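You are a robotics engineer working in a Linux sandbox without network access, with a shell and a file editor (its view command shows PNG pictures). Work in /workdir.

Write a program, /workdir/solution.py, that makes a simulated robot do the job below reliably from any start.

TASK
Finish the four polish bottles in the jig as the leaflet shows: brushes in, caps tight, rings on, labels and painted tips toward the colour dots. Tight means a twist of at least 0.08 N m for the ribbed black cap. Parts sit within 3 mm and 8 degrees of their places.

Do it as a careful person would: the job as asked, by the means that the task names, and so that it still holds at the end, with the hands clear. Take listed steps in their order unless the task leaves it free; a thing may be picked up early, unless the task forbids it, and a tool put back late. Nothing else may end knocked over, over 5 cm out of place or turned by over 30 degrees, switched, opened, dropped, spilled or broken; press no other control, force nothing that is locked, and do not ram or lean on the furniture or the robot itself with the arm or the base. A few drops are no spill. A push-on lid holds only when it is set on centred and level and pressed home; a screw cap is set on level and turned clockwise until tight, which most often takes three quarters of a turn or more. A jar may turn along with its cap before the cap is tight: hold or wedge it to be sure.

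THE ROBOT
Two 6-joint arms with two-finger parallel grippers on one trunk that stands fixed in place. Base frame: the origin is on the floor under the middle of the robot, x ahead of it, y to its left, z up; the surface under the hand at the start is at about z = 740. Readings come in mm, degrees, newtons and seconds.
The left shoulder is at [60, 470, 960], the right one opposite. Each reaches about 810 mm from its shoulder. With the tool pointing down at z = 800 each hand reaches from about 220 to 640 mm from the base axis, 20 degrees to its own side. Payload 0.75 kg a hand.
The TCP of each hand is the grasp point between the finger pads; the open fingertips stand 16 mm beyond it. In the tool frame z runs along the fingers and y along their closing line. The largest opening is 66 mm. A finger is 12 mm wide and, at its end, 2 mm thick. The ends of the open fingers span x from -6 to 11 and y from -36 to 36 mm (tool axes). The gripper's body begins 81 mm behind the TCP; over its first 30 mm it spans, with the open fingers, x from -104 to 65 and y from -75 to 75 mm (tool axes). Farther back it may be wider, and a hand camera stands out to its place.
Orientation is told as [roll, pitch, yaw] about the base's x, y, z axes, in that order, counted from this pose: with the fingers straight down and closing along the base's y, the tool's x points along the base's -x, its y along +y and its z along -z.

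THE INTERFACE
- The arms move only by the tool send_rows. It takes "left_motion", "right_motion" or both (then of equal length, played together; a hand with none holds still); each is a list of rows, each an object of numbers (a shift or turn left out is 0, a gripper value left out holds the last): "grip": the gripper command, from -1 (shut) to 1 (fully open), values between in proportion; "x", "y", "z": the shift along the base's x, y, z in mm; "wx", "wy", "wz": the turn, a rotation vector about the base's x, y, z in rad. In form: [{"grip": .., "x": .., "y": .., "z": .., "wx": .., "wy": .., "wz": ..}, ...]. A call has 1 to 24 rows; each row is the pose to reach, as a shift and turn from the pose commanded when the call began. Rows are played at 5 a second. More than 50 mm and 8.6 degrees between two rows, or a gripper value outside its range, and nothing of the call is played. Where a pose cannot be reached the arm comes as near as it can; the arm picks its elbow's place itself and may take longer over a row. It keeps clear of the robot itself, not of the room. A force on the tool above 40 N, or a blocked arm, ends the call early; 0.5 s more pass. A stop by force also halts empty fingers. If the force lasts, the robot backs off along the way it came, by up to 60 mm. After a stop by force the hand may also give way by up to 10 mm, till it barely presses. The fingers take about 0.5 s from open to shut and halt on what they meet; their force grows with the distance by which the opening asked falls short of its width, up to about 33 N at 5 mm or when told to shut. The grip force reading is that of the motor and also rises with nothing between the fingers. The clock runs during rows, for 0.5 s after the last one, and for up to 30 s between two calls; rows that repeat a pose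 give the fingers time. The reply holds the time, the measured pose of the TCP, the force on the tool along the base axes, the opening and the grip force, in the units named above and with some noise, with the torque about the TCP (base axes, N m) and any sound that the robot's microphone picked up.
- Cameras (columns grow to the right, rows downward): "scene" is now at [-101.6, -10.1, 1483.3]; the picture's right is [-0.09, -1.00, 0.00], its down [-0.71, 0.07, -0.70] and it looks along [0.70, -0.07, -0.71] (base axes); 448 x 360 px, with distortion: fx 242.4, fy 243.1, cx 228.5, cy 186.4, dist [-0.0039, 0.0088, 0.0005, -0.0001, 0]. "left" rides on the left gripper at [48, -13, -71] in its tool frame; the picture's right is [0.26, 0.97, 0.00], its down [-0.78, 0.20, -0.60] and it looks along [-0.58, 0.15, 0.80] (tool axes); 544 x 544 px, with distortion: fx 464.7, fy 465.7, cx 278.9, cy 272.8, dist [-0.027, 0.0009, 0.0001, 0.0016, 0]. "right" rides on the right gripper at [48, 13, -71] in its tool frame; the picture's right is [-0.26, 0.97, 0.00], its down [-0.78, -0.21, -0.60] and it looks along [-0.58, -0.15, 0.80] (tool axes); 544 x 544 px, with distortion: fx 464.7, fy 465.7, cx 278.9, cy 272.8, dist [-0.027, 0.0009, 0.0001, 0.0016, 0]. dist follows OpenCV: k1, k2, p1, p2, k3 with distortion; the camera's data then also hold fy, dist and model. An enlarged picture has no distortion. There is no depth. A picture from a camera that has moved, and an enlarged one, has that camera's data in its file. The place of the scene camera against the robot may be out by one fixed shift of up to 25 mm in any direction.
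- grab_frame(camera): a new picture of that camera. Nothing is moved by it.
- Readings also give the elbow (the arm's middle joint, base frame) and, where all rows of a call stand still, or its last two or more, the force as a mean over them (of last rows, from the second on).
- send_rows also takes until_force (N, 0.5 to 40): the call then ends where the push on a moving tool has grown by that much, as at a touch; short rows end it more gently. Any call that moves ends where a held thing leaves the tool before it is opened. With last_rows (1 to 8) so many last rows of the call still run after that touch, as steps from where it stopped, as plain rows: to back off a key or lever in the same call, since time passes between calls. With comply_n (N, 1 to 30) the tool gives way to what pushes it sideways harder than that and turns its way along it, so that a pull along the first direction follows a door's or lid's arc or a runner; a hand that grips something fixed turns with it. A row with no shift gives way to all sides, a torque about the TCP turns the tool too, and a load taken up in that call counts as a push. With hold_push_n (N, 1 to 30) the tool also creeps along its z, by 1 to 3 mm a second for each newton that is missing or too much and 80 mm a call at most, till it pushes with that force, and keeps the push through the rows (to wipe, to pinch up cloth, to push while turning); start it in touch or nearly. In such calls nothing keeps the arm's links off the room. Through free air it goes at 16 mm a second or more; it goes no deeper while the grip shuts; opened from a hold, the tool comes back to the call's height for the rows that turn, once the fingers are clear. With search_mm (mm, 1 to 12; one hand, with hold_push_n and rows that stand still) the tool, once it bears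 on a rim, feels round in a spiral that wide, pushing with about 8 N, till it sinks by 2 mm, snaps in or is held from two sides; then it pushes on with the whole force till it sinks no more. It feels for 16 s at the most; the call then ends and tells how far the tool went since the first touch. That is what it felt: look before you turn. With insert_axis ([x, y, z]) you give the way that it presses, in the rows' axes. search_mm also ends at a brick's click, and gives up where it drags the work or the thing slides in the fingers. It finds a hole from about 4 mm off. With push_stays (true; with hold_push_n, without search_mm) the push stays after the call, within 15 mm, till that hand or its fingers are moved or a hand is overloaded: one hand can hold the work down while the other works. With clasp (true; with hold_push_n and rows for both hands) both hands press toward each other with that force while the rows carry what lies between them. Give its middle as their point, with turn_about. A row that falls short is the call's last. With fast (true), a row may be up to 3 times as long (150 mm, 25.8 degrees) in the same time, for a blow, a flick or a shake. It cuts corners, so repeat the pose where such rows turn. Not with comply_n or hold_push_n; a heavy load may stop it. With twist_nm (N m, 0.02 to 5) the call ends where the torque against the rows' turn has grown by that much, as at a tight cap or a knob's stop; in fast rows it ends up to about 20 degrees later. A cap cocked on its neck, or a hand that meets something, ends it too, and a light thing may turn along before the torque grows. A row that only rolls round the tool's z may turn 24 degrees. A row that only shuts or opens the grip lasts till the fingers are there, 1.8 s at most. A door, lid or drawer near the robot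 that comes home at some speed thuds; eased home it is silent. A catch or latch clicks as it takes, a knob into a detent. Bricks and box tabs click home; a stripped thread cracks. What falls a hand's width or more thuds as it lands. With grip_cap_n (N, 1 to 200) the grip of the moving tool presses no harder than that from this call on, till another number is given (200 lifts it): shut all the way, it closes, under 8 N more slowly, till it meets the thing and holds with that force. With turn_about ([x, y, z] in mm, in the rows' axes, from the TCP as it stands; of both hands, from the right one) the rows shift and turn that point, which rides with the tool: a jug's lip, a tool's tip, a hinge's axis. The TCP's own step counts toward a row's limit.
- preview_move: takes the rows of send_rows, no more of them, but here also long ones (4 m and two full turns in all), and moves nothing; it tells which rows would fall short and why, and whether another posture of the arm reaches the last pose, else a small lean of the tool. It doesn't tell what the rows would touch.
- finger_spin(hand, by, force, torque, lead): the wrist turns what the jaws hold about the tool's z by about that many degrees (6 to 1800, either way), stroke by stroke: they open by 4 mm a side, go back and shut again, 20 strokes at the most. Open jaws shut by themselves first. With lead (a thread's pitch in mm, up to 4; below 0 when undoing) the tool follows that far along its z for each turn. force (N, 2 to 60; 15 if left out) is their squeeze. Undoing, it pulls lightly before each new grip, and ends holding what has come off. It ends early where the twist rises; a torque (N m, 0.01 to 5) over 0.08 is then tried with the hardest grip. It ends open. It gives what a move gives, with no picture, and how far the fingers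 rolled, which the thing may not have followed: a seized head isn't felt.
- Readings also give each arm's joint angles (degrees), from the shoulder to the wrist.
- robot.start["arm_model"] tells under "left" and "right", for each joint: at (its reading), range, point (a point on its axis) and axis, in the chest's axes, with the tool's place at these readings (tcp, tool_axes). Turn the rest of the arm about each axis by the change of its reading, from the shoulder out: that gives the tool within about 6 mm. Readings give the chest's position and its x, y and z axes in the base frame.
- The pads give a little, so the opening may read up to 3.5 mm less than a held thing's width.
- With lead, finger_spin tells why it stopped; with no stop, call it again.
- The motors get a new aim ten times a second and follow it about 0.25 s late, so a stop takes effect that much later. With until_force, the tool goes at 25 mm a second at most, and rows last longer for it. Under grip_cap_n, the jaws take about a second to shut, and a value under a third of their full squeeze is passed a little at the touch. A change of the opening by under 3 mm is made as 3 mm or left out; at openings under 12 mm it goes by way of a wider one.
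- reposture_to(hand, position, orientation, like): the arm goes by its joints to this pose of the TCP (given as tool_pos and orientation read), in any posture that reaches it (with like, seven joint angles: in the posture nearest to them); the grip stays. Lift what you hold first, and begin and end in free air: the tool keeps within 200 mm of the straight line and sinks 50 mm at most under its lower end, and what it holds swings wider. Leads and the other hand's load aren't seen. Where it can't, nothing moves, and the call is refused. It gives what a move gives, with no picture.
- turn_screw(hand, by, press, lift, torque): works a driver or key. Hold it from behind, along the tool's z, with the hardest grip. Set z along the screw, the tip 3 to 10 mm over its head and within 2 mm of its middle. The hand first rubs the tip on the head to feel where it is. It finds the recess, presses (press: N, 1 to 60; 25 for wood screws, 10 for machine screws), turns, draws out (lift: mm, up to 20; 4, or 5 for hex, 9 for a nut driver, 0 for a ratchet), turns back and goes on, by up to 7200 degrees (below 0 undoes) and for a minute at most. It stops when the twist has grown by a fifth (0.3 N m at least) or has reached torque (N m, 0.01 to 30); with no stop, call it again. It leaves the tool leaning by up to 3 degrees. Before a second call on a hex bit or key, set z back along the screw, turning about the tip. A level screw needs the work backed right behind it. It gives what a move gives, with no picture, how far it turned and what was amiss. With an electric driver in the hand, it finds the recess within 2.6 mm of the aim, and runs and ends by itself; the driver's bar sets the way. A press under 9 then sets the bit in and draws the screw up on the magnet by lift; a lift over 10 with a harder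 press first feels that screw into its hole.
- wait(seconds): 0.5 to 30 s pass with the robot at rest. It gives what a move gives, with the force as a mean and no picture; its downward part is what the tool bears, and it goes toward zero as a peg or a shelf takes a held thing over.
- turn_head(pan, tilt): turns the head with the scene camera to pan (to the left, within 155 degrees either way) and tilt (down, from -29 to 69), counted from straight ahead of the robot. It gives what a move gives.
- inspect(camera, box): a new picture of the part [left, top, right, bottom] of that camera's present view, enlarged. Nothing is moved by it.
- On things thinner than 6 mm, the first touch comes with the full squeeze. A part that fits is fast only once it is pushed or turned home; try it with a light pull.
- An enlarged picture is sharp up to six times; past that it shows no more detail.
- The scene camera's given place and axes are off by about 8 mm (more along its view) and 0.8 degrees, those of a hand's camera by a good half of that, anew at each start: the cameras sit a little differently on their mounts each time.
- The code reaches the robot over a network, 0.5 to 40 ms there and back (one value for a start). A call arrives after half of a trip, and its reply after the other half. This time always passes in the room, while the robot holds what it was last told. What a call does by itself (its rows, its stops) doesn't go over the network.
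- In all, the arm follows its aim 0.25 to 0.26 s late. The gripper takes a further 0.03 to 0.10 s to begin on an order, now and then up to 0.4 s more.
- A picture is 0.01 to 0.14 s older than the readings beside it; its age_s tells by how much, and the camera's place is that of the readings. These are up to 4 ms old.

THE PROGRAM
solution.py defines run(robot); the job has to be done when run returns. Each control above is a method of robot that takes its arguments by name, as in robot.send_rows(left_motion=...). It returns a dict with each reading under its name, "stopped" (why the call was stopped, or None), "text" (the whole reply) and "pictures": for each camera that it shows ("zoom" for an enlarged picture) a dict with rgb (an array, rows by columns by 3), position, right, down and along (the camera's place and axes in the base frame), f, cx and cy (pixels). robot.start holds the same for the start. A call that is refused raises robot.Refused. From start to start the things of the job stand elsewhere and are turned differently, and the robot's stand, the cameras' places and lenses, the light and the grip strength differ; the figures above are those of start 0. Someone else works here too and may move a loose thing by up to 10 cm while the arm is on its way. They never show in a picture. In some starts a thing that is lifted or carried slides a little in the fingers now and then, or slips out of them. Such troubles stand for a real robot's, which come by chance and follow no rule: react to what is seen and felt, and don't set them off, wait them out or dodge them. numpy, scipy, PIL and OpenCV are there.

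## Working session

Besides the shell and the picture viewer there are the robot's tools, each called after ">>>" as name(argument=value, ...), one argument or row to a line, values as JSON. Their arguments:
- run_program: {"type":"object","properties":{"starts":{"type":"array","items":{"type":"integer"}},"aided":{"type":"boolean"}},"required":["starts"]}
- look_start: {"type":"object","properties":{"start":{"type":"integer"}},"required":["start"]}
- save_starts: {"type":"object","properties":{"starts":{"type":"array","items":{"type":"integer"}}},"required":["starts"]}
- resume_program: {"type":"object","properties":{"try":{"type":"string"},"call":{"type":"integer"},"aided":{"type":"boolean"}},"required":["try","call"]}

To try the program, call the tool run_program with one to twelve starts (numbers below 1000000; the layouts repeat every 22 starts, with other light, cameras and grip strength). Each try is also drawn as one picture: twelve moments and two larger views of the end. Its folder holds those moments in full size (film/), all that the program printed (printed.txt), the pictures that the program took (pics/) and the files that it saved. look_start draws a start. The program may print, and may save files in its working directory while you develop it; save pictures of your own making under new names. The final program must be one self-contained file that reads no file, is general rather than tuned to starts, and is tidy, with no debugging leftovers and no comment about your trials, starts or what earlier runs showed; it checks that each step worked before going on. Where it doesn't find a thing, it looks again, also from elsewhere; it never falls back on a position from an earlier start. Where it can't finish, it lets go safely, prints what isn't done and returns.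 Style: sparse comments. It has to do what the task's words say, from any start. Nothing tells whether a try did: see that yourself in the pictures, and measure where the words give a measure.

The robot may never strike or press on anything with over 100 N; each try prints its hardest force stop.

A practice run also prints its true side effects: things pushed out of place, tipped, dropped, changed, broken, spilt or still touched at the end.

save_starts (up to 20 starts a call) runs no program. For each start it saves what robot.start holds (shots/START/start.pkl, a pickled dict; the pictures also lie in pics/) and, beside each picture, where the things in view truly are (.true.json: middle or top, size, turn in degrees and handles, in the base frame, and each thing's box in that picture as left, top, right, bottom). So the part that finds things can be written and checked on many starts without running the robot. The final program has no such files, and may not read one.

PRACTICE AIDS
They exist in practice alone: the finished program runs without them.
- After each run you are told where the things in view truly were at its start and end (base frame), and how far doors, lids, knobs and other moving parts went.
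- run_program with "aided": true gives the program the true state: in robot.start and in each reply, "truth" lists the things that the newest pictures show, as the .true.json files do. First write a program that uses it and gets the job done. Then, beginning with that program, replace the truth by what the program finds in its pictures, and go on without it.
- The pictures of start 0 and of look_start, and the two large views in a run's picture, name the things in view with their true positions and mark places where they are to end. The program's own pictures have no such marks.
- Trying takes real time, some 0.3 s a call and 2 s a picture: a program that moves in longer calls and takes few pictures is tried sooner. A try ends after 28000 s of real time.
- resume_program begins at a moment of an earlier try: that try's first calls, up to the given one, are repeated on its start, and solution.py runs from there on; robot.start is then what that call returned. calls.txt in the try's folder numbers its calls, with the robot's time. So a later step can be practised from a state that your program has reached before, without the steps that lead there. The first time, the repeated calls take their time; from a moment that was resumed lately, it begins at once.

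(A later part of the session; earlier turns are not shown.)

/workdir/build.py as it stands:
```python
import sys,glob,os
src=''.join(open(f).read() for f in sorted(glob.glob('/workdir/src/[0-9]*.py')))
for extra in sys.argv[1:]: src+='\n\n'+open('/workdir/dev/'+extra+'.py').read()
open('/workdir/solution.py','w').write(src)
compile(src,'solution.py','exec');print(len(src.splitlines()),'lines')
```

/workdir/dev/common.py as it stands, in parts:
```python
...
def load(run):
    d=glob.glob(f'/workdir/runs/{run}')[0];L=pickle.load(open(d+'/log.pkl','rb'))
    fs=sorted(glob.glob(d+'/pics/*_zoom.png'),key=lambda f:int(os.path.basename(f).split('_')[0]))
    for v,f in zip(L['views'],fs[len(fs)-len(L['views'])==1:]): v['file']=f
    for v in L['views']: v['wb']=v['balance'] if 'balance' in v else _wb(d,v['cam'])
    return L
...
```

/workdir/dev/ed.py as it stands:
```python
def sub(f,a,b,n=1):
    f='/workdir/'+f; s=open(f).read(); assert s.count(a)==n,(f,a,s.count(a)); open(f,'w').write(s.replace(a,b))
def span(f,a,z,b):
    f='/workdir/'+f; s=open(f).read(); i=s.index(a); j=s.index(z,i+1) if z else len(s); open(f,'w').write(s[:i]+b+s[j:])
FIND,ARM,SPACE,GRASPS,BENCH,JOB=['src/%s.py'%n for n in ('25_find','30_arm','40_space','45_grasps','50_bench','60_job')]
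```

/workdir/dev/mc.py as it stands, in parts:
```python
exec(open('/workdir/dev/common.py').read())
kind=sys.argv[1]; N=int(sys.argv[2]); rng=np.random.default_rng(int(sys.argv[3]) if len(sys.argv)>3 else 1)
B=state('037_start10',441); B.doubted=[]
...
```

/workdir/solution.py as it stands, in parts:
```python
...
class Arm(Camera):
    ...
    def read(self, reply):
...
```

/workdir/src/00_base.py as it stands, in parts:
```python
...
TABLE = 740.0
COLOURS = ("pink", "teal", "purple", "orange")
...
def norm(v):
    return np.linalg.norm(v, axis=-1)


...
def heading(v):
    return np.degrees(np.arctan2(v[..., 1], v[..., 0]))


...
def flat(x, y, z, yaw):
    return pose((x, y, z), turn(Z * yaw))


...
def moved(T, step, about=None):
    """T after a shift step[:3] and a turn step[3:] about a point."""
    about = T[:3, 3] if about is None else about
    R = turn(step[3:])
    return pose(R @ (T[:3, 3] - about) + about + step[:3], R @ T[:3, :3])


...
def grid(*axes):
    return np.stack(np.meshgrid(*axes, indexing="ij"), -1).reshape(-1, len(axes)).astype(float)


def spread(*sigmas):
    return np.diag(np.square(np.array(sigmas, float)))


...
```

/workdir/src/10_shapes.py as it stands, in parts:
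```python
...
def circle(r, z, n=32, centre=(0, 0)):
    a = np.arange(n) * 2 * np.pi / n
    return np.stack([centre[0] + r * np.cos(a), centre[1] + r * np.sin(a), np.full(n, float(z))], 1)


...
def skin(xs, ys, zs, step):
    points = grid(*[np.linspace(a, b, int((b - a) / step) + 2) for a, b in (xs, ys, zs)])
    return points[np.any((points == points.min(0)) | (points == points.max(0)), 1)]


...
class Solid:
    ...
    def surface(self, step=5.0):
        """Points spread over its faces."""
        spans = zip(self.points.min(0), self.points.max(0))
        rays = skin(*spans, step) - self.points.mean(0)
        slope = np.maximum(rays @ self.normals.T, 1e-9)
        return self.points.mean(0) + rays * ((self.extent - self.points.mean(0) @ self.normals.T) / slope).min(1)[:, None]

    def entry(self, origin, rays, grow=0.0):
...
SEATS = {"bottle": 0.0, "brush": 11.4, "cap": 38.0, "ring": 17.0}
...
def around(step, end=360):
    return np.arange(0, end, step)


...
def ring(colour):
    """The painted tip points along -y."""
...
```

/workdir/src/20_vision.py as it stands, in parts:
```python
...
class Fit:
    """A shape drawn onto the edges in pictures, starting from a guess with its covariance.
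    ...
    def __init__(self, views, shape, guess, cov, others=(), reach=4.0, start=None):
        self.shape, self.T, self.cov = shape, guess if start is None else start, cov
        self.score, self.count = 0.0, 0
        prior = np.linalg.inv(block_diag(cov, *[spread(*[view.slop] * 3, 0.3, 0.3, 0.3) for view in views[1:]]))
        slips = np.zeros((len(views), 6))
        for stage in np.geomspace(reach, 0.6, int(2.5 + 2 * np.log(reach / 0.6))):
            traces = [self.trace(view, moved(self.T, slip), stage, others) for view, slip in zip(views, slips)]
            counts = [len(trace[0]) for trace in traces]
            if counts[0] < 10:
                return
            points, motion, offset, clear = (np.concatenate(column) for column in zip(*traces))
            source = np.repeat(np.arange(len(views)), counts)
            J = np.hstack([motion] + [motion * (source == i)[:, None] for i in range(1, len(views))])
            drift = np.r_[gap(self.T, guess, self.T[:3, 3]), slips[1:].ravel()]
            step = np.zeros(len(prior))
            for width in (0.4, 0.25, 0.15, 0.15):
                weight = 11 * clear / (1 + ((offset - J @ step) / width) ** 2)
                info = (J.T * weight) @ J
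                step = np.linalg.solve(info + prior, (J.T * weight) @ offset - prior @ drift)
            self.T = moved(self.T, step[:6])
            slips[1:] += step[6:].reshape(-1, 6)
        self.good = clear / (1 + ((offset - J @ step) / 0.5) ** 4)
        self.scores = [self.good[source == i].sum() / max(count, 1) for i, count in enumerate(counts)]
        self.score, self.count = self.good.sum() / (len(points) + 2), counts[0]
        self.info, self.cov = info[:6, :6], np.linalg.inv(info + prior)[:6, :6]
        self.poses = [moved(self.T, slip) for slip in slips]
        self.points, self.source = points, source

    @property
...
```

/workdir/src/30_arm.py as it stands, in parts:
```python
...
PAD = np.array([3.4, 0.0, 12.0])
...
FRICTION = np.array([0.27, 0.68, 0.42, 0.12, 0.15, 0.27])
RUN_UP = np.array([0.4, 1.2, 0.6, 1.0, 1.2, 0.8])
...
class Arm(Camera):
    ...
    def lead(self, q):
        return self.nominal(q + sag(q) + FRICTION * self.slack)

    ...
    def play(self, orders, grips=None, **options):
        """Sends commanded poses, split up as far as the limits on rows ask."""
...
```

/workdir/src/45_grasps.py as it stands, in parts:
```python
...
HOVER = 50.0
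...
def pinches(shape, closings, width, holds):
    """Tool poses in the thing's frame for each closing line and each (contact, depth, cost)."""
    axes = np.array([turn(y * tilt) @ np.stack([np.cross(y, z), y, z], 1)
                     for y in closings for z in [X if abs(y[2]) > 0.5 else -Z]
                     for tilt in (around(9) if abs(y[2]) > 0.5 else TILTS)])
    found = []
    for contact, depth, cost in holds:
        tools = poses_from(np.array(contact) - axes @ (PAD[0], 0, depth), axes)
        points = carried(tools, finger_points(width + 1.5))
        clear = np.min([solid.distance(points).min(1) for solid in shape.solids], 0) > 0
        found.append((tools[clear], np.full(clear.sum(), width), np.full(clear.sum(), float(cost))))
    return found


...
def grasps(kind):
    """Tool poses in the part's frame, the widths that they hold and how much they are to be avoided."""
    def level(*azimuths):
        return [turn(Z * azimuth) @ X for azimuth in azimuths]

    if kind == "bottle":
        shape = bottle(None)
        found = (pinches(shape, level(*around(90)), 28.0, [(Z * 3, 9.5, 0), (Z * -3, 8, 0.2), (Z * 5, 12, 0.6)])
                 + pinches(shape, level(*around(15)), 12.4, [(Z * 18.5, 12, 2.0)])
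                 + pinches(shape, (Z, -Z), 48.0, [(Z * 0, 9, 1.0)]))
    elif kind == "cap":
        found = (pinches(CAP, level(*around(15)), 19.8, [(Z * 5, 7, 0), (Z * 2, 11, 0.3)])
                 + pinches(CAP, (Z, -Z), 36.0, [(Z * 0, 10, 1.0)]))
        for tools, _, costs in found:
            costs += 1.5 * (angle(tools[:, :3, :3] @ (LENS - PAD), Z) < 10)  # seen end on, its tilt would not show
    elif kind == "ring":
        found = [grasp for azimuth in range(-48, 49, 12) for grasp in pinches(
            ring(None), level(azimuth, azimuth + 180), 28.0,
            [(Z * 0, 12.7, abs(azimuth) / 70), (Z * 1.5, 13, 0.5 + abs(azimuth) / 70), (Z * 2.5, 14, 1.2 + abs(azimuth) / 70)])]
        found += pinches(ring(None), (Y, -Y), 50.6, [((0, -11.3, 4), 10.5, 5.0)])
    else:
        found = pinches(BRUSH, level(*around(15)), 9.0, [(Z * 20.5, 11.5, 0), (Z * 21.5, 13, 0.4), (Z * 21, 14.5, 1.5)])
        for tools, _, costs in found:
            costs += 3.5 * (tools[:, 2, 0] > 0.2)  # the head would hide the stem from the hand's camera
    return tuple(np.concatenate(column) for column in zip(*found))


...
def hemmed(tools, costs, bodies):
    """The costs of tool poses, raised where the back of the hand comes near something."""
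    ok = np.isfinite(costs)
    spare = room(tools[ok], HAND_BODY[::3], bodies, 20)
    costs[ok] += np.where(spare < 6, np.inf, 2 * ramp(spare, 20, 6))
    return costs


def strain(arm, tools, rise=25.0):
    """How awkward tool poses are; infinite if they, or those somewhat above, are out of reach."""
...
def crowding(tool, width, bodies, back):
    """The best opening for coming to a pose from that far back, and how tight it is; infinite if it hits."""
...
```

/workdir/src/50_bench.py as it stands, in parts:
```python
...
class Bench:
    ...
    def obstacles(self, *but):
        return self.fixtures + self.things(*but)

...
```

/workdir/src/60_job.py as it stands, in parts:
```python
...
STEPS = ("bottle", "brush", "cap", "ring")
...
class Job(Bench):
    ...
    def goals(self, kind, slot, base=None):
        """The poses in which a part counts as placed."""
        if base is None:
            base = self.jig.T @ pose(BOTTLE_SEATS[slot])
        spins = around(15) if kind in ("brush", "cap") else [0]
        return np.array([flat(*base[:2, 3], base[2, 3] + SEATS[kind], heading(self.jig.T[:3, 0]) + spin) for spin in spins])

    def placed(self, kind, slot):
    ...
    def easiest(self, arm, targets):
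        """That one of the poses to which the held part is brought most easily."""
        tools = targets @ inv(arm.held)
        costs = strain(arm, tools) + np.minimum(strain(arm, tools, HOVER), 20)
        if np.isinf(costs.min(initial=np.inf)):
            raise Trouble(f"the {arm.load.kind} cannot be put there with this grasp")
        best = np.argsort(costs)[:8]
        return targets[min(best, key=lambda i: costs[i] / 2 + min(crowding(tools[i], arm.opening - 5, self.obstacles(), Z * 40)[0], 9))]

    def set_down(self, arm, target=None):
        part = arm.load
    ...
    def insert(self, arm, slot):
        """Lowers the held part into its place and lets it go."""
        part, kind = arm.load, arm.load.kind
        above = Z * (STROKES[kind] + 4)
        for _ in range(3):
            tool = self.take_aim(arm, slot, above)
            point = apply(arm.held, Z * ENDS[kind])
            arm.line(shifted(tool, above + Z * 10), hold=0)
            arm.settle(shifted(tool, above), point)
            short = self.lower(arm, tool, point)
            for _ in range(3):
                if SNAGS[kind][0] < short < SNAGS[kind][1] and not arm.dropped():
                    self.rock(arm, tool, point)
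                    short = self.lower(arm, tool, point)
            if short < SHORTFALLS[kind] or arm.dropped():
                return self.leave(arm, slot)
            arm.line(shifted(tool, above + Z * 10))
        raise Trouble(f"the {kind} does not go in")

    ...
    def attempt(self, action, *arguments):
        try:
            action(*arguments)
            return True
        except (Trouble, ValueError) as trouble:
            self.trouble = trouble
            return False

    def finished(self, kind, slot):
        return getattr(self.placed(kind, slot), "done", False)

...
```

```bash
cd /workdir && sed 's/^kind=sys.argv/STAND_OFF=np.eye(4)\nkind=sys.argv/' dev/mc.py > dev/mc0.py && (for k in cap ring bottle; do timeout 170 python3 dev/mc0.py $k 60 | tail -1; done > /tmp/a.txt & for k in cap ring bottle; do timeout 170 python3 dev/mc.py $k 60 | tail -1; done > /tmp/b.txt; wait); echo without; cat /tmp/a.txt; echo with; cat /tmp/b.txt
```

```text
without
cap bad 7 of 60 cost [ 6.19 10.12 15.48] time 0.5984577178955078
ring bad 1 of 60 cost [ 1.9   5.97 13.68] time 0.18344157139460246
bottle bad 0 of 60 cost [ 7.11  9.81 13.12] time 0.11785528262456259
with
cap bad 7 of 60 cost [ 6.19 10.12 15.48] time 0.5758257985115052
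ring bad 1 of 60 cost [ 1.9   5.97 13.73] time 0.17821165323257446
bottle bad 0 of 60 cost [ 7.11  9.81 13.12] time 0.11342472235361735
```

```bash
cd /workdir && python3 build.py && awk 'length > 120 {print FILENAME": "FNR": "length": "$0}' src/*.py; python3 -m pyflakes solution.py 2>&1 | head; python3 - <<'EOF'
import ast,re,collections
s=open('/workdir/solution.py').read(); t=ast.parse(s)
names=collections.Counter(re.findall(r'[A-Za-z_]\w*',s))
defs=[n.name for n in ast.walk(t) if isinstance(n,(ast.FunctionDef,ast.ClassDef))]
defs+=[x.id for n in t.body if isinstance(n,ast.Assign) for tg in n.targets for x in ast.walk(tg) if isinstance(x,ast.Name)]
defs+=[n.attr for n in ast.walk(t) if isinstance(n,ast.Attribute) and isinstance(n.ctx,ast.Store)]
print('once:',[d for d in set(defs) if names[d]==1])
loads={n.attr for n in ast.walk(t) if isinstance(n,ast.Attribute) and isinstance(n.ctx,ast.Load)}
print('attrs never read:',{n.attr for n in ast.walk(t) if isinstance(n,ast.Attribute) and isinstance(n.ctx,ast.Store)}-loads)
for f in ast.walk(t):
    if isinstance(f,ast.FunctionDef):
        L={n.id for n in ast.walk(f) if isinstance(n,ast.Name) and isinstance(n.ctx,ast.Load)}
        S={n.id for n in ast.walk(f) if isinstance(n,ast.Name) and isinstance(n.ctx,ast.Store)}|{a.arg for a in f.args.args}
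        u=S-L-{'_','self'}
        if u: print(f.name,u)
EOF
```

```text
2390 lines
src/10_shapes.py: 52: 122:         return self.points.mean(0) + rays * ((self.extent - self.points.mean(0) @ self.normals.T) / slope).min(1)[:, None]
src/25_find.py: 221: 121:             fits.append(max((Fit(views, shape, seat @ flat(0, 0, SEATS["ring"], spin), spread(3, 3, 3, 3, 3, 12), others)
src/30_arm.py: 166: 121:         """Reckons the commanded pose anew after a free move. The spindle averages what such moves tell of its z axis."""
src/30_arm.py: 221: 123:             path = [q - self.slack * (RUN_UP + 2 * FRICTION)] * 2 + [q - self.slack * RUN_UP * k for k in (0.6, 0.3, 0, 0)]
src/45_grasps.py: 43: 128:             [(Z * 0, 12.7, abs(azimuth) / 70), (Z * 1.5, 13, 0.5 + abs(azimuth) / 70), (Z * 2.5, 14, 1.2 + abs(azimuth) / 70)])]
src/45_grasps.py: 132: 129:     placing = hemmed(poses, strain(arm, poses, np.where(final, HOVER, 25)[:, None]) * np.where(final, 1.5, 0.7)[:, None], bodies)
src/50_bench.py: 215: 124:             leaflet = np.vstack([grid((back, 950), (-700, left), (TABLE,)), grid((back + 130, 950), (-700, left), (1000,))])
src/50_bench.py: 228: 124:                 for body in [part for part in self.parts if part.slot is None and norm(part.at - board.at) < 200] + [board]:
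src/60_job.py: 90: 124:         return np.array([flat(*base[:2, 3], base[2, 3] + SEATS[kind], heading(self.jig.T[:3, 0]) + spin) for spin in spins])
src/60_job.py: 160: 124:             fit = Fit([view], part.shape, tool @ moved(arm.held, step, PAD), axes @ spread(3, 0.5, 3, 1.5, 6, 1.5) @ axes.T,
src/60_job.py: 167: 133:         steps = np.vstack([grid([0], [0], [0], [0], range(-77, 78, 7), [0]), np.c_[circle(7, 0, 6)[:, [0, 2, 1]], np.zeros((6, 3))]])
src/60_job.py: 212: 136:         return targets[min(best, key=lambda i: costs[i] / 2 + min(crowding(tools[i], arm.opening - 5, self.obstacles(), Z * 40)[0], 9))]
src/60_job.py: 527: 123:         if not (any(self.attempt(self.prepare) for _ in range(3)) and any(self.attempt(self.bring_jig) for _ in range(4))):
src/60_job.py: 559: 124:     undone = [f"{kind} of the {COLOURS[slot]} place" for kind in STEPS for slot in range(4) if not job.finished(kind, slot)]
python3.13: No module named pyflakes
once: []
attrs never read: {'done', 'source'}
grasps {'costs'}
place {'q'}
insert {'part'}
```

```bash
cd /workdir && cat build.py && grep -n "\.points\b" src/*.py | grep -i "fit\.\|f\.points" ; grep -n "\.good\b" src/*.py; cat > dev/e1.py <<'EOF'
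import sys; sys.path.insert(0,'dev')
from ed import *
SH='src/10_shapes.py'; VI='src/20_vision.py'
sub(SH, """        spans = zip(self.points.min(0), self.points.max(0))
        rays = skin(*spans, step) - self.points.mean(0)
        slope = np.maximum(rays @ self.normals.T, 1e-9)
        return self.points.mean(0) + rays * ((self.extent - self.points.mean(0) @ self.normals.T) / slope).min(1)[:, None]
""", """        middle = self.points.mean(0)
        rays = skin(*zip(self.points.min(0), self.points.max(0)), step) - middle
        slope = np.maximum(rays @ self.normals.T, 1e-9)
        return middle + rays * ((self.extent - middle @ self.normals.T) / slope).min(1)[:, None]
""")
sub(FIND, """            fits.append(max((Fit(views, shape, seat @ flat(0, 0, SEATS["ring"], spin), spread(3, 3, 3, 3, 3, 12), others)
                             for spin in around(12)), key=lambda fit: fit.evidence))
""", """            seated = [seat @ flat(0, 0, SEATS["ring"], spin) for spin in around(12)]
            fits.append(max((Fit(views, shape, T, spread(3, 3, 3, 3, 3, 12), others) for T in seated),
                            key=lambda fit: fit.evidence))
""")
sub(ARM, "Reckons the commanded pose anew after a free move. The spindle averages what such moves tell of its z axis.",
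         "Reckons the commanded pose anew after a free move; the spindle averages what these tell of its z axis.")
sub(ARM, """            path = [q - self.slack * (RUN_UP + 2 * FRICTION)] * 2 + [q - self.slack * RUN_UP * k for k in (0.6, 0.3, 0, 0)]
            if not self.play([self.lead(q) for q in path]):
""", """            lags = [RUN_UP + 2 * FRICTION] * 2 + [RUN_UP * k for k in (0.6, 0.3, 0, 0)]
            if not self.play([self.lead(q - self.slack * lag) for lag in lags]):
""")
sub(GRASPS, """        found = [grasp for azimuth in range(-48, 49, 12) for grasp in pinches(
            ring(None), level(azimuth, azimuth + 180), 28.0,
            [(Z * 0, 12.7, abs(azimuth) / 70), (Z * 1.5, 13, 0.5 + abs(azimuth) / 70), (Z * 2.5, 14, 1.2 + abs(azimuth) / 70)])]
""", """        found = []
        for azimuth in range(-48, 49, 12):
            skew = abs(azimuth) / 70
            holds = [(Z * 0, 12.7, skew), (Z * 1.5, 13, skew + 0.5), (Z * 2.5, 14, skew + 1.2)]
            found += pinches(ring(None), level(azimuth, azimuth + 180), 28.0, holds)
""")
sub(GRASPS, """    placing = hemmed(poses, strain(arm, poses, np.where(final, HOVER, 25)[:, None]) * np.where(final, 1.5, 0.7)[:, None], bodies)
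""", """    heights, weights = np.where(final, HOVER, 25)[:, None], np.where(final, 1.5, 0.7)[:, None]
    placing = hemmed(poses, weights * strain(arm, poses, heights), bodies)
""")
sub(BENCH, """            leaflet = np.vstack([grid((back, 950), (-700, left), (TABLE,)), grid((back + 130, 950), (-700, left), (1000,))])
""", """            leaflet = np.vstack([grid((x, 950), (-700, left), [z]) for x, z in ((back, TABLE), (back + 130, 1000))])
""")
sub(BENCH, """                for body in [part for part in self.parts if part.slot is None and norm(part.at - board.at) < 200] + [board]:
""", """                near = [part for part in self.parts if part.slot is None and norm(part.at - board.at) < 200]
                for body in near + [board]:
""")
sub(JOB, """        spins = around(15) if kind in ("brush", "cap") else [0]
        return np.array([flat(*base[:2, 3], base[2, 3] + SEATS[kind], heading(self.jig.T[:3, 0]) + spin) for spin in spins])
""", """        yaws = heading(self.jig.T[:3, 0]) + around(15 if kind in ("brush", "cap") else 360)
        return np.array([flat(*base[:2, 3], base[2, 3] + SEATS[kind], yaw) for yaw in yaws])
""")
sub(JOB, """            fit = Fit([view], part.shape, tool @ moved(arm.held, step, PAD), axes @ spread(3, 0.5, 3, 1.5, 6, 1.5) @ axes.T,
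                      (), reach)
""", """            fit = Fit([view], part.shape, tool @ moved(arm.held, step, PAD), cov, (), reach)
""")
sub(JOB, """        steps = np.vstack([grid([0], [0], [0], [0], range(-77, 78, 7), [0]), np.c_[circle(7, 0, 6)[:, [0, 2, 1]], np.zeros((6, 3))]])
""", """        cov = axes @ spread(3, 0.5, 3, 1.5, 6, 1.5) @ axes.T
        steps = [np.r_[0, 0, 0, Y * swing] for swing in range(-77, 78, 7)]
        steps += [np.r_[x, 0, z, 0, 0, 0] for x, z, _ in circle(7, 0, 6)]
""")
sub(JOB, """        best = np.argsort(costs)[:8]
        return targets[min(best, key=lambda i: costs[i] / 2 + min(crowding(tools[i], arm.opening - 5, self.obstacles(), Z * 40)[0], 9))]
""", """        best = np.argsort(costs)[:8]
        tight = [crowding(tool, arm.opening - 5, self.obstacles(), Z * 40)[0] for tool in tools[best]]
        return targets[best[np.argmin(costs[best] / 2 + np.minimum(tight, 9))]]
""")
sub(JOB, """        if not (any(self.attempt(self.prepare) for _ in range(3)) and any(self.attempt(self.bring_jig) for _ in range(4))):
            return
""", """        for action in (self.prepare, self.bring_jig):
            if not any(self.attempt(action) for _ in range(4)):
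                return
""")
sub(JOB, """    undone = [f"{kind} of the {COLOURS[slot]} place" for kind in STEPS for slot in range(4) if not job.finished(kind, slot)]
""", """    undone = [f"{kind} of the {colour} place" for kind in STEPS for slot, colour in enumerate(COLOURS)
              if not job.finished(kind, slot)]
""")
sub(JOB, "        part, kind = arm.load, arm.load.kind\n", "        kind = arm.load.kind\n")
sub(VI, """        self.good = clear / (1 + ((offset - J @ step) / 0.5) ** 4)
        self.scores = [self.good[source == i].sum() / max(count, 1) for i, count in enumerate(counts)]
        self.score, self.count = self.good.sum() / (len(points) + 2), counts[0]
""", """        good = clear / (1 + ((offset - J @ step) / 0.5) ** 4)
        self.scores = [good[source == i].sum() / max(count, 1) for i, count in enumerate(counts)]
        self.score, self.count = good.sum() / (len(points) + 2), counts[0]
""")
sub(VI, "        self.points, self.source = points, source\n", "")
EOF
python3 dev/e1.py; grep -n "\.good\|\.source" dev/*.py | cut -c1-120 | head
```

```text
import sys,glob,os
src=''.join(open(f).read() for f in sorted(glob.glob('/workdir/src/[0-9]*.py')))
for extra in sys.argv[1:]: src+='\n\n'+open('/workdir/dev/'+extra+'.py').read()
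open('/workdir/solution.py','w').write(src)
compile(src,'solution.py','exec');print(len(src.splitlines()),'lines')
src/10_shapes.py:36:        self.points, self.tone, self.traced = np.asarray(points, float), tone, traced
src/10_shapes.py:37:        own = ConvexHull(self.points).equations[:, :3] if len(points) <= 16 else np.zeros((0, 3))
src/10_shapes.py:40:        self.extent = (self.points @ self.normals.T).max(0)
src/10_shapes.py:41:        self.centre = (self.points.min(0) + self.points.max(0)) / 2
src/10_shapes.py:42:        self.radius = norm(self.points - self.centre).max()
src/10_shapes.py:49:        spans = zip(self.points.min(0), self.points.max(0))
src/10_shapes.py:50:        rays = skin(*spans, step) - self.points.mean(0)
src/10_shapes.py:52:        return self.points.mean(0) + rays * ((self.extent - self.points.mean(0) @ self.normals.T) / slope).min(1)[:, None]
src/10_shapes.py:69:        self.points = np.vstack([p + s * ((np.arange(n) + 0.5) / n)[:, None]
src/10_shapes.py:81:        self.points = np.vstack([s.points for s in solids])
src/10_shapes.py:82:        self.radius = norm(self.points).max()
src/10_shapes.py:83:        self.surface = np.vstack([solid.surface() for solid in solids]) if len(attitudes) else self.points
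src/20_vision.py:228:        self.points, self.source = points, source
src/20_vision.py:223:        self.good = clear / (1 + ((offset - J @ step) / 0.5) ** 4)
src/20_vision.py:224:        self.scores = [self.good[source == i].sum() / max(count, 1) for i, count in enumerate(counts)]
src/20_vision.py:225:        self.score, self.count = self.good.sum() / (len(points) + 2), counts[0]
dev/common.py:15:        m=f.source==k;uv=v.project(f.points[m]);g=f.good[m];dots_on(im,uv[g>.6],(0,255,0),sc);dots_on(i
dev/e1.py:77:sub(VI, """        self.good = clear / (1 + ((offset - J @ step) / 0.5) ** 4)
dev/e1.py:78:        self.scores = [self.good[source == i].sum() / max(count, 1) for i, count in enumerate(counts)]
dev/e1.py:79:        self.score, self.count = self.good.sum() / (len(points) + 2), counts[0]
dev/e1.py:84:sub(VI, "        self.points, self.source = points, source\n", "")
dev/log.py:33:        m = f.source == 0; LOG['views'][view.n].setdefault('fits', []).append((f.shape.name, np.float32(vi
```

```bash
cd /workdir && sed -n 1,8p dev/common.py | cut -c1-200 && python3 - <<'EOF'
s=open('/workdir/build.py').read()
s=s.replace("for extra in","if sys.argv[1:]: src=src.replace('        self.poses = [moved(self.T, slip) for slip in slips]\\n','        self.poses = [moved(self.T, slip) for slip in slips]\\n        self.points, self.source, self.good = points, source, good\\n')\nfor extra in")
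open('/workdir/build.py','w').write(s)
EOF
python3 build.py && awk 'length > 120' solution.py | wc -l && python3 build.py log trace && grep -c "self.source, self.good" solution.py
```

```text
import sys,glob,pickle,json,os,time
sys.path.insert(0,'/workdir/dev')
def source(upto=89):
    return ''.join(open(f).read() for f in sorted(glob.glob('/workdir/src/[0-9]*.py')) if int(os.path.basename(f)[:2])<=upto)
for _f in sorted(glob.glob('/workdir/src/[0-9]*.py')):
    if int(os.path.basename(_f)[:2])<=89: exec(compile(open(_f).read(),_f,'exec'))
np.set_printoptions(precision=2,suppress=True,linewidth=200)
def canvas(v,sc=1): return cv2.resize(np.uint8(np.clip(v.image,0,255)),None,fx=sc,fy=sc,interpolation=cv2.INTER_CUBIC)
2398 lines
0
2538 lines
1
```

```bash
cd /workdir && python3 - <<'EOF'
s=open('/workdir/dev/common.py').read()
s=s.replace("exec(compile(open(_f).read(),_f,'exec'))","exec(compile(open(_f).read().replace('self.poses = [moved(self.T, slip) for slip in slips]','self.poses = [moved(self.T, slip) for slip in slips]; self.points, self.source, self.good = points, source, good'),_f,'exec'))")
open('/workdir/dev/common.py','w').write(s)
EOF
timeout 200 python3 dev/mc.py ring 20 | tail -1
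```

```text
ring bad 0 of 20 cost [ 2.87  9.44 13.73] time 0.20324771404266356
```

>>> run_program(
  starts=[122,123,124,125,126,127,128,129,130,131],
  aided=true,
)

```text
start 122: the program ran to its end; ended at 2038 s after 1343 calls; force stops 0; side effects: none; picture: runs/044_start122/film.png
truly, at the start (base frame, mm): capping jig middle [552.0, 1.0, 752.0], turned 83.0 degrees; square pink bottle middle [609.0, 272.0, 772.0], turned -90.0 degrees; pink swatch ring middle [542.0, 348.0, 753.0], turned -90.0 degrees; square teal bottle middle [599.0, 192.0, 754.0], turned 112.0 degrees; bottle brush middle [543.0, -209.0, 778.0], turned -90.0 degrees; teal swatch ring middle [674.0, 360.0, 753.0], turned -99.0 degrees; square purple bottle middle [619.0, 423.0, 754.0], turned -116.0 degrees; bottle brush middle [609.0, -209.0, 778.0], turned -90.0 degrees; purple swatch ring middle [476.0, 348.0, 753.0], turned -90.0 degrees; square orange bottle middle [675.0, 259.0, 772.0], turned -25.0 degrees; bottle brush middle [675.0, -209.0, 778.0], turned -90.0 degrees; orange swatch ring middle [608.0, 348.0, 753.0], turned -90.0 degrees; ribbed black cap middle [477.0, -281.0, 766.0], turned -90.0 degrees; ribbed black cap middle [432.0, -308.0, 755.0], turned -145.0 degrees; ribbed black cap middle [549.0, -334.0, 750.0], turned -94.0 degrees; ribbed black cap middle [527.0, -257.0, 758.0], turned 134.0 degrees
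truly, at the end (base frame, mm): capping jig middle [327.0, -13.0, 752.0], turned 83.0 degrees; square pink bottle middle [311.0, -120.0, 773.0], turned 83.0 degrees; pink swatch ring middle [323.0, -122.0, 790.0], turned 83.0 degrees; square teal bottle middle [319.0, -48.0, 773.0], turned 82.0 degrees; teal swatch ring middle [330.0, -49.0, 790.0], turned 83.0 degrees; square purple bottle middle [329.0, 24.0, 773.0], turned 83.0 degrees; purple swatch ring middle [339.0, 24.0, 790.0], turned 83.0 degrees; square orange bottle middle [337.0, 95.0, 773.0], turned 83.0 degrees; orange swatch ring middle [347.0, 95.0, 790.0], turned 83.0 degrees; ribbed black cap middle [311.0, -120.0, 803.0], turned -65.0 degrees; ribbed black cap middle [337.0, 95.0, 803.0], turned -37.0 degrees; ribbed black cap middle [319.0, -48.0, 803.0], turned -62.0 degrees; ribbed black cap middle [329.0, 24.0, 803.0], turned -67.0 degrees; black powder jar middle [446.0, -490.0, 761.0], turned -90.0 degrees; purple powder jar middle [446.0, -555.0, 761.0], turned -90.0 degrees; yellow powder jar middle [511.0, -490.0, 761.0], turned -90.0 degrees
All four bottles are finished.

start 123: the program ran to its end; ended at 2109 s after 1348 calls; force stops 0; side effects: none; picture: runs/044_start123/film.png
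truly, at the start (base frame, mm): capping jig middle [524.0, 127.0, 752.0], turned -9.0 degrees; square pink bottle middle [584.0, 202.0, 754.0], turned 125.0 degrees; pink swatch ring middle [542.0, 348.0, 753.0], turned -90.0 degrees; square teal bottle middle [538.0, 288.0, 772.0], turned 167.0 degrees; bottle brush middle [543.0, -209.0, 778.0], turned -90.0 degrees; teal swatch ring middle [717.0, 377.0, 751.0], turned 170.0 degrees; square purple bottle middle [682.0, 202.0, 754.0], turned -84.0 degrees; bottle brush middle [609.0, -209.0, 778.0], turned -90.0 degrees; purple swatch ring middle [645.0, 363.0, 753.0], turned -40.0 degrees; square orange bottle middle [499.0, 219.0, 768.0], turned 140.0 degrees; bottle brush middle [675.0, -209.0, 778.0], turned -90.0 degrees; orange swatch ring middle [569.0, 396.0, 750.0], turned -89.0 degrees; ribbed black cap middle [477.0, -79.0, 750.0], turned 69.0 degrees; ribbed black cap middle [523.0, -243.0, 758.0], turned 173.0 degrees; ribbed black cap middle [509.0, -295.0, 758.0], turned 45.0 degrees; ribbed black cap middle [675.0, -281.0, 766.0], turned -90.0 degrees
truly, at the end (base frame, mm): capping jig middle [314.0, -4.0, 752.0], turned 76.0 degrees; square pink bottle middle [287.0, -108.0, 773.0], turned 76.0 degrees; pink swatch ring middle [297.0, -109.0, 790.0], turned 76.0 degrees; square teal bottle middle [303.0, -38.0, 773.0], turned 76.0 degrees; teal swatch ring middle [313.0, -39.0, 790.0], turned 77.0 degrees; square purple bottle middle [320.0, 32.0, 773.0], turned 76.0 degrees; purple swatch ring middle [330.0, 30.0, 790.0], turned 77.0 degrees; square orange bottle middle [337.0, 102.0, 773.0], turned 76.0 degrees; orange swatch ring middle [348.0, 100.0, 790.0], turned 77.0 degrees;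 ribbed black cap middle [320.0, 32.0, 803.0], turned 137.0 degrees; ribbed black cap middle [303.0, -38.0, 803.0], turned -60.0 degrees; ribbed black cap middle [287.0, -108.0, 803.0], turned 2.0 degrees; ribbed black cap middle [337.0, 102.0, 803.0], turned -26.0 degrees; black powder jar middle [446.0, -490.0, 761.0], turned -90.0 degrees; purple powder jar middle [446.0, -555.0, 761.0], turned -90.0 degrees; yellow powder jar middle [511.0, -490.0, 761.0], turned -90.0 degrees
All four bottles are finished.

start 124: the program ran to its end; ended at 2011 s after 1266 calls; force stops 0; side effects: none; picture: runs/044_start124/film.png
truly, at the start (base frame, mm): capping jig middle [528.0, -9.0, 752.0], turned 99.0 degrees; square pink bottle middle [609.0, 272.0, 772.0], turned -90.0 degrees; bottle brush middle [477.0, -209.0, 778.0], turned -90.0 degrees; pink swatch ring middle [542.0, 348.0, 753.0], turned -90.0 degrees; square teal bottle middle [582.0, 197.0, 754.0], turned -173.0 degrees; bottle brush middle [543.0, -209.0, 778.0], turned -90.0 degrees; teal swatch ring middle [674.0, 348.0, 753.0], turned -90.0 degrees; square purple bottle middle [706.0, 198.0, 754.0], turned 117.0 degrees; bottle brush middle [609.0, -209.0, 778.0], turned -90.0 degrees; purple swatch ring middle [476.0, 348.0, 753.0], turned -90.0 degrees; square orange bottle middle [523.0, 283.0, 772.0], turned -179.0 degrees; bottle brush middle [675.0, -209.0, 778.0], turned -90.0 degrees; orange swatch ring middle [608.0, 348.0, 753.0], turned -90.0 degrees; ribbed black cap middle [473.0, -330.0, 754.0], turned -16.0 degrees; ribbed black cap middle [524.0, -274.0, 758.0], turned 37.0 degrees; ribbed black cap middle [609.0, -281.0, 766.0], turned -90.0 degrees
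truly, at the end (base frame, mm): capping jig middle [365.0, 14.0, 752.0], turned 110.0 degrees; square pink bottle middle [399.0, -88.0, 773.0], turned 110.0 degrees; pink swatch ring middle [410.0, -84.0, 790.0], turned 110.0 degrees; square teal bottle middle [375.0, -21.0, 773.0], turned 110.0 degrees; teal swatch ring middle [384.0, -16.0, 790.0], turned 110.0 degrees; square purple bottle middle [350.0, 47.0, 773.0], turned 110.0 degrees; purple swatch ring middle [360.0, 51.0, 790.0], turned 110.0 degrees; square orange bottle middle [325.0, 114.0, 773.0], turned 109.0 degrees; orange swatch ring middle [336.0, 119.0, 790.0], turned 110.0 degrees; ribbed black cap middle [325.0, 114.0, 803.0], turned -16.0 degrees; ribbed black cap middle [399.0, -88.0, 803.0], turned 138.0 degrees; ribbed black cap middle [375.0, -21.0, 803.0], turned -56.0 degrees; ribbed black cap middle [350.0, 47.0, 803.0], turned -128.0 degrees; black powder jar middle [446.0, -490.0, 761.0], turned -90.0 degrees; purple powder jar middle [446.0, -555.0, 761.0], turned -90.0 degrees; yellow powder jar middle [511.0, -490.0, 761.0], turned -90.0 degrees
All four bottles are finished.

start 125: the program ran to its end; ended at 2015 s after 1314 calls; force stops 0; side effects: none; picture: runs/044_start125/film.png
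truly, at the start (base frame, mm): capping jig middle [532.0, 67.0, 752.0], turned 42.0 degrees; square pink bottle middle [649.0, 202.0, 754.0], turned -71.0 degrees; pink swatch ring middle [542.0, 348.0, 753.0], turned -90.0 degrees; square teal bottle middle [493.0, 257.0, 772.0], turned -142.0 degrees; bottle brush middle [543.0, -209.0, 778.0], turned -90.0 degrees; teal swatch ring middle [668.0, 397.0, 748.0], turned 177.0 degrees; square purple bottle middle [703.0, 288.0, 772.0], turned -120.0 degrees; bottle brush middle [609.0, -209.0, 778.0], turned -90.0 degrees; purple swatch ring middle [477.0, 343.0, 753.0], turned 26.0 degrees; square orange bottle middle [563.0, 263.0, 772.0], turned 79.0 degrees; bottle brush middle [675.0, -209.0, 778.0], turned -90.0 degrees; orange swatch ring middle [625.0, 326.0, 753.0], turned -17.0 degrees; ribbed black cap middle [434.0, -180.0, 756.0], turned 140.0 degrees; ribbed black cap middle [550.0, -302.0, 758.0], turned 94.0 degrees; ribbed black cap middle [501.0, -279.0, 758.0], turned 46.0 degrees; ribbed black cap middle [515.0, -234.0, 758.0], turned 85.0 degrees
truly, at the end (base frame, mm): capping jig middle [339.0, -28.0, 752.0], turned 65.0 degrees; square pink bottle middle [290.0, -126.0, 773.0], turned 65.0 degrees; pink swatch ring middle [300.0, -131.0, 790.0], turned 66.0 degrees; square teal bottle middle [321.0, -59.0, 773.0], turned 65.0 degrees; teal swatch ring middle [331.0, -64.0, 790.0], turned 66.0 degrees; square purple bottle middle [351.0, 6.0, 773.0], turned 65.0 degrees; purple swatch ring middle [361.0, 0.0, 790.0], turned 65.0 degrees; square orange bottle middle [381.0, 71.0, 773.0], turned 65.0 degrees; orange swatch ring middle [391.0, 67.0, 790.0], turned 65.0 degrees; ribbed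 black cap middle [290.0, -126.0, 803.0], turned 95.0 degrees; ribbed black cap middle [381.0, 71.0, 803.0], turned -55.0 degrees; ribbed black cap middle [321.0, -59.0, 803.0], turned -7.0 degrees; ribbed black cap middle [351.0, 6.0, 803.0], turned -93.0 degrees; black powder jar middle [446.0, -490.0, 761.0], turned -90.0 degrees; purple powder jar middle [446.0, -555.0, 761.0], turned -90.0 degrees; yellow powder jar middle [511.0, -490.0, 761.0], turned -90.0 degrees
All four bottles are finished.

start 126: the program ran to its end; ended at 1860 s after 1211 calls; force stops 0; side effects: none; picture: runs/044_start126/film.png
truly, at the start (base frame, mm): capping jig middle [547.0, -53.0, 752.0], turned -168.0 degrees; square pink bottle middle [606.0, 262.0, 772.0], turned -65.0 degrees; bottle brush middle [477.0, -209.0, 778.0], turned -90.0 degrees; pink swatch ring middle [542.0, 348.0, 753.0], turned -90.0 degrees; square teal bottle middle [496.0, 250.0, 772.0], turned -130.0 degrees; bottle brush middle [543.0, -209.0, 778.0], turned -90.0 degrees; teal swatch ring middle [723.0, 341.0, 748.0], turned 55.0 degrees; square purple bottle middle [675.0, 272.0, 772.0], turned -90.0 degrees; bottle brush middle [609.0, -209.0, 778.0], turned -90.0 degrees; purple swatch ring middle [476.0, 348.0, 753.0], turned -90.0 degrees; square orange bottle middle [543.0, 272.0, 772.0], turned -90.0 degrees; bottle brush middle [675.0, -209.0, 778.0], turned -90.0 degrees; orange swatch ring middle [628.0, 363.0, 753.0], turned -39.0 degrees; ribbed black cap middle [418.0, -286.0, 750.0], turned 171.0 degrees; ribbed black cap middle [523.0, -376.0, 750.0], turned 90.0 degrees; ribbed black cap middle [469.0, -368.0, 750.0], turned 73.0 degrees
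truly, at the end (base frame, mm): capping jig middle [342.0, -21.0, 752.0], turned -113.0 degrees; square pink bottle middle [386.0, 78.0, 773.0], turned -113.0 degrees; pink swatch ring middle [376.0, 83.0, 790.0], turned -113.0 degrees; square teal bottle middle [359.0, 11.0, 773.0], turned -113.0 degrees; teal swatch ring middle [350.0, 15.0, 790.0], turned -113.0 degrees; square purple bottle middle [331.0, -54.0, 773.0], turned -113.0 degrees; purple swatch ring middle [321.0, -49.0, 790.0], turned -112.0 degrees; square orange bottle middle [304.0, -122.0, 773.0], turned -113.0 degrees; orange swatch ring middle [294.0, -118.0, 790.0], turned -116.0 degrees; ribbed black cap middle [386.0, 78.0, 803.0], turned 22.0 degrees; ribbed black cap middle [331.0, -54.0, 803.0], turned -114.0 degrees; ribbed black cap middle [359.0, 11.0, 803.0], turned 38.0 degrees; ribbed black cap middle [304.0, -122.0, 803.0], turned 142.0 degrees; black powder jar middle [446.0, -490.0, 761.0], turned -90.0 degrees; purple powder jar middle [446.0, -555.0, 761.0], turned -90.0 degrees; yellow powder jar middle [511.0, -490.0, 761.0], turned -90.0 degrees
All four bottles are finished.

start 127: the program ran to its end; ended at 1906 s after 1240 calls; force stops 0; side effects: none; picture: runs/044_start127/film.png
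truly, at the start (base frame, mm): capping jig middle [567.0, 20.0, 752.0], turned 147.0 degrees; square pink bottle middle [670.0, 274.0, 772.0], turned -5.0 degrees; bottle brush middle [477.0, -209.0, 778.0], turned -90.0 degrees; pink swatch ring middle [590.0, 391.0, 751.0], turned -93.0 degrees; square teal bottle middle [610.0, 263.0, 772.0], turned -131.0 degrees; bottle brush middle [543.0, -209.0, 778.0], turned -90.0 degrees; teal swatch ring middle [707.0, 363.0, 756.0], turned -80.0 degrees; square purple bottle middle [561.0, 199.0, 754.0], turned -174.0 degrees; bottle brush middle [609.0, -209.0, 778.0], turned -90.0 degrees; purple swatch ring middle [525.0, 323.0, 753.0], turned 109.0 degrees; square orange bottle middle [502.0, 241.0, 772.0], turned -173.0 degrees; bottle brush middle [675.0, -209.0, 778.0], turned -90.0 degrees; orange swatch ring middle [608.0, 348.0, 753.0], turned -90.0 degrees; ribbed black cap middle [458.0, -292.0, 758.0], turned 135.0 degrees; ribbed black cap middle [508.0, -178.0, 758.0], turned -66.0 degrees; ribbed black cap middle [609.0, -281.0, 766.0], turned -90.0 degrees
truly, at the end (base frame, mm): capping jig middle [349.0, 31.0, 752.0], turned 117.0 degrees; square pink bottle middle [395.0, -67.0, 773.0], turned 117.0 degrees; pink swatch ring middle [404.0, -61.0, 790.0], turned 117.0 degrees; square teal bottle middle [362.0, -3.0, 773.0], turned 116.0 degrees; teal swatch ring middle [372.0, 1.0, 790.0], turned 117.0 degrees; square purple bottle middle [331.0, 61.0, 773.0], turned 117.0 degrees; purple swatch ring middle [341.0, 66.0, 790.0], turned 116.0 degrees; square orange bottle middle [298.0, 126.0, 773.0], turned 117.0 degrees; orange swatch ring middle [307.0, 131.0, 790.0], turned 116.0 degrees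; ribbed black cap middle [395.0, -67.0, 803.0], turned 137.0 degrees; ribbed black cap middle [362.0, -3.0, 803.0], turned -33.0 degrees; ribbed black cap middle [331.0, 61.0, 803.0], turned -50.0 degrees; ribbed black cap middle [298.0, 126.0, 803.0], turned -35.0 degrees; black powder jar middle [446.0, -490.0, 761.0], turned -90.0 degrees; purple powder jar middle [446.0, -555.0, 761.0], turned -90.0 degrees; yellow powder jar middle [511.0, -490.0, 761.0], turned -90.0 degrees
All four bottles are finished.

start 128: the program ran to its end; ended at 2099 s after 1335 calls; force stops 0; side effects: none; picture: runs/044_start128/film.png
truly, at the start (base frame, mm): capping jig middle [593.0, 189.0, 752.0], turned 2.0 degrees; square pink bottle middle [630.0, 441.0, 768.0], turned 135.0 degrees; bottle brush middle [527.0, -159.0, 778.0], turned -90.0 degrees; pink swatch ring middle [551.0, 429.0, 750.0], turned 93.0 degrees; square teal bottle middle [608.0, 334.0, 772.0], turned -121.0 degrees; bottle brush middle [593.0, -159.0, 778.0], turned -90.0 degrees; teal swatch ring middle [659.0, 356.0, 753.0], turned 3.0 degrees; square purple bottle middle [734.0, 281.0, 772.0], turned -21.0 degrees; bottle brush middle [659.0, -159.0, 778.0], turned -90.0 degrees; purple swatch ring middle [530.0, 382.0, 753.0], turned -87.0 degrees; square orange bottle middle [625.0, 277.0, 772.0], turned 97.0 degrees; bottle brush middle [725.0, -159.0, 778.0], turned -90.0 degrees; orange swatch ring middle [530.0, 329.0, 753.0], turned -65.0 degrees; ribbed black cap middle [518.0, -121.0, 757.0], turned 118.0 degrees; ribbed black cap middle [564.0, -251.0, 758.0], turned 156.0 degrees; ribbed black cap middle [465.0, -244.0, 750.0], turned -159.0 degrees
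truly, at the end (base frame, mm): capping jig middle [337.0, -14.0, 752.0], turned 70.0 degrees; square pink bottle middle [297.0, -115.0, 773.0], turned 70.0 degrees; pink swatch ring middle [307.0, -119.0, 790.0], turned 69.0 degrees; square teal bottle middle [322.0, -47.0, 773.0], turned 70.0 degrees; teal swatch ring middle [332.0, -51.0, 790.0], turned 70.0 degrees; square purple bottle middle [347.0, 21.0, 773.0], turned 69.0 degrees; purple swatch ring middle [358.0, 18.0, 790.0], turned 70.0 degrees; square orange bottle middle [370.0, 89.0, 773.0], turned 70.0 degrees; orange swatch ring middle [380.0, 85.0, 790.0], turned 70.0 degrees; ribbed black cap middle [297.0, -115.0, 803.0], turned 16.0 degrees; ribbed black cap middle [347.0, 21.0, 803.0], turned -43.0 degrees; ribbed black cap middle [322.0, -47.0, 803.0], turned 51.0 degrees; ribbed black cap middle [370.0, 89.0, 803.0], turned -62.0 degrees; black powder jar middle [496.0, -440.0, 761.0], turned -90.0 degrees; purple powder jar middle [496.0, -505.0, 761.0], turned -90.0 degrees; yellow powder jar middle [561.0, -440.0, 761.0], turned -90.0 degrees
All four bottles are finished.

start 129: the program ran to its end; ended at 2070 s after 1336 calls; force stops 0; side effects: none; picture: runs/044_start129/film.png
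truly, at the start (base frame, mm): capping jig middle [541.0, 1.0, 752.0], turned 71.0 degrees; square pink bottle middle [598.0, 199.0, 754.0], turned 97.0 degrees; pink swatch ring middle [545.0, 367.0, 753.0], turned -152.0 degrees; square teal bottle middle [626.0, 445.0, 754.0], turned -11.0 degrees; teal swatch ring middle [674.0, 348.0, 753.0], turned -90.0 degrees; square purple bottle middle [675.0, 272.0, 772.0], turned -90.0 degrees; bottle brush middle [609.0, -209.0, 778.0], turned -90.0 degrees; purple swatch ring middle [476.0, 348.0, 753.0], turned -90.0 degrees; square orange bottle middle [543.0, 272.0, 772.0], turned -90.0 degrees; bottle brush middle [675.0, -209.0, 778.0], turned -90.0 degrees; orange swatch ring middle [604.0, 331.0, 753.0], turned -180.0 degrees; ribbed black cap middle [499.0, -306.0, 758.0], turned 36.0 degrees; ribbed black cap middle [477.0, -176.0, 758.0], turned 16.0 degrees; ribbed black cap middle [550.0, -265.0, 758.0], turned 60.0 degrees; ribbed black cap middle [426.0, -366.0, 750.0], turned 63.0 degrees; brush board middle [576.0, -245.0, 765.0], turned -90.0 degrees
truly, at the end (base frame, mm): capping jig middle [332.0, -3.0, 752.0], turned 68.0 degrees; square pink bottle middle [289.0, -102.0, 773.0], turned 67.0 degrees; pink swatch ring middle [300.0, -106.0, 790.0], turned 68.0 degrees; square teal bottle middle [316.0, -35.0, 773.0], turned 68.0 degrees; teal swatch ring middle [326.0, -39.0, 790.0], turned 67.0 degrees; square purple bottle middle [343.0, 32.0, 773.0], turned 68.0 degrees; purple swatch ring middle [352.0, 28.0, 790.0], turned 67.0 degrees; square orange bottle middle [370.0, 97.0, 773.0], turned 68.0 degrees; orange swatch ring middle [380.0, 93.0, 790.0], turned 69.0 degrees; ribbed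 black cap middle [316.0, -35.0, 803.0], turned -8.0 degrees; ribbed black cap middle [343.0, 32.0, 803.0], turned -55.0 degrees; ribbed black cap middle [370.0, 97.0, 803.0], turned -68.0 degrees; ribbed black cap middle [289.0, -102.0, 803.0], turned 70.0 degrees; black powder jar middle [446.0, -490.0, 761.0], turned -90.0 degrees; purple powder jar middle [446.0, -555.0, 761.0], turned -90.0 degrees; yellow powder jar middle [511.0, -490.0, 761.0], turned -90.0 degrees
All four bottles are finished.

start 130: the program ran to its end; ended at 1944 s after 1291 calls; force stops 0; side effects: none; picture: runs/044_start130/film.png
truly, at the start (base frame, mm): capping jig middle [544.0, 99.0, 752.0], turned -39.0 degrees; square pink bottle middle [669.0, 300.0, 772.0], turned -143.0 degrees; pink swatch ring middle [539.0, 378.0, 753.0], turned -101.0 degrees; square teal bottle middle [477.0, 272.0, 772.0], turned -90.0 degrees; teal swatch ring middle [656.0, 372.0, 753.0], turned 4.0 degrees; square purple bottle middle [731.0, 253.0, 765.0], turned 91.0 degrees; purple swatch ring middle [478.0, 327.0, 753.0], turned 175.0 degrees; square orange bottle middle [543.0, 272.0, 772.0], turned -90.0 degrees; orange swatch ring middle [608.0, 375.0, 753.0], turned -6.0 degrees; ribbed black cap middle [453.0, -243.0, 758.0], turned 22.0 degrees; ribbed black cap middle [561.0, -365.0, 750.0], turned 142.0 degrees; ribbed black cap middle [483.0, -179.0, 758.0], turned -67.0 degrees; ribbed black cap middle [526.0, -262.0, 758.0], turned 148.0 degrees; purple powder jar middle [446.0, -555.0, 761.0], turned -90.0 degrees; black powder jar middle [446.0, -490.0, 761.0], turned -90.0 degrees; beige powder jar middle [511.0, -555.0, 761.0], turned -90.0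 degrees
truly, at the end (base frame, mm): capping jig middle [333.0, 26.0, 752.0], turned -63.0 degrees; square pink bottle middle [286.0, 124.0, 773.0], turned -63.0 degrees; pink swatch ring middle [277.0, 120.0, 790.0], turned -63.0 degrees; square teal bottle middle [320.0, 59.0, 773.0], turned -63.0 degrees; teal swatch ring middle [311.0, 53.0, 790.0], turned -62.0 degrees; square purple bottle middle [352.0, -5.0, 773.0], turned -63.0 degrees; purple swatch ring middle [342.0, -8.0, 790.0], turned -63.0 degrees; square orange bottle middle [386.0, -69.0, 773.0], turned -63.0 degrees; orange swatch ring middle [377.0, -74.0, 790.0], turned -64.0 degrees; ribbed black cap middle [286.0, 124.0, 803.0], turned -93.0 degrees; ribbed black cap middle [320.0, 59.0, 803.0], turned -95.0 degrees; ribbed black cap middle [386.0, -69.0, 803.0], turned 177.0 degrees; ribbed black cap middle [352.0, -5.0, 803.0], turned -34.0 degrees; black powder jar middle [446.0, -490.0, 761.0], turned -90.0 degrees; purple powder jar middle [446.0, -555.0, 761.0], turned -90.0 degrees; yellow powder jar middle [511.0, -490.0, 761.0], turned -90.0 degrees
All four bottles are finished.

start 131: the program ran to its end; ended at 2008 s after 1288 calls; force stops 0; side effects: none; picture: runs/044_start131/film.png
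truly, at the start (base frame, mm): capping jig middle [578.0, 59.0, 752.0], turned 82.0 degrees; square pink bottle middle [574.0, 284.0, 772.0], turned -4.0 degrees; pink swatch ring middle [542.0, 348.0, 753.0], turned -90.0 degrees; square teal bottle middle [477.0, 272.0, 772.0], turned -90.0 degrees; bottle brush middle [543.0, -209.0, 778.0], turned -90.0 degrees; teal swatch ring middle [692.0, 364.0, 753.0], turned 14.0 degrees; square purple bottle middle [633.0, 257.0, 772.0], turned 114.0 degrees; bottle brush middle [609.0, -209.0, 778.0], turned -90.0 degrees; purple swatch ring middle [476.0, 348.0, 753.0], turned -90.0 degrees; square orange bottle middle [525.0, 242.0, 772.0], turned -164.0 degrees; bottle brush middle [675.0, -209.0, 778.0], turned -90.0 degrees; orange swatch ring middle [643.0, 352.0, 753.0], turned -178.0 degrees; ribbed black cap middle [515.0, -338.0, 750.0], turned -46.0 degrees; ribbed black cap middle [419.0, -209.0, 750.0], turned -176.0 degrees; ribbed black cap middle [412.0, -263.0, 750.0], turned -156.0 degrees; ribbed black cap middle [551.0, -157.0, 750.0], turned 80.0 degrees
truly, at the end (base frame, mm): capping jig middle [315.0, 1.0, 752.0], turned 91.0 degrees; square pink bottle middle [312.0, -108.0, 773.0], turned 91.0 degrees; pink swatch ring middle [322.0, -107.0, 790.0], turned 93.0 degrees; square teal bottle middle [313.0, -35.0, 773.0], turned 91.0 degrees; teal swatch ring middle [323.0, -34.0, 790.0], turned 90.0 degrees; square purple bottle middle [311.0, 37.0, 773.0], turned 91.0 degrees; purple swatch ring middle [322.0, 37.0, 790.0], turned 91.0 degrees; square orange bottle middle [310.0, 109.0, 773.0], turned 90.0 degrees; orange swatch ring middle [321.0, 110.0, 790.0], turned 91.0 degrees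; ribbed black cap middle [311.0, 37.0, 803.0], turned -180.0 degrees; ribbed black cap middle [313.0, -35.0, 803.0], turned 81.0 degrees; ribbed black cap middle [312.0, -108.0, 803.0], turned 116.0 degrees; ribbed black cap middle [310.0, 109.0, 803.0], turned -38.0 degrees; black powder jar middle [446.0, -490.0, 761.0], turned -90.0 degrees; purple powder jar middle [446.0, -555.0, 761.0], turned -90.0 degrees; yellow powder jar middle [511.0, -490.0, 761.0], turned -90.0 degrees
All four bottles are finished.
```

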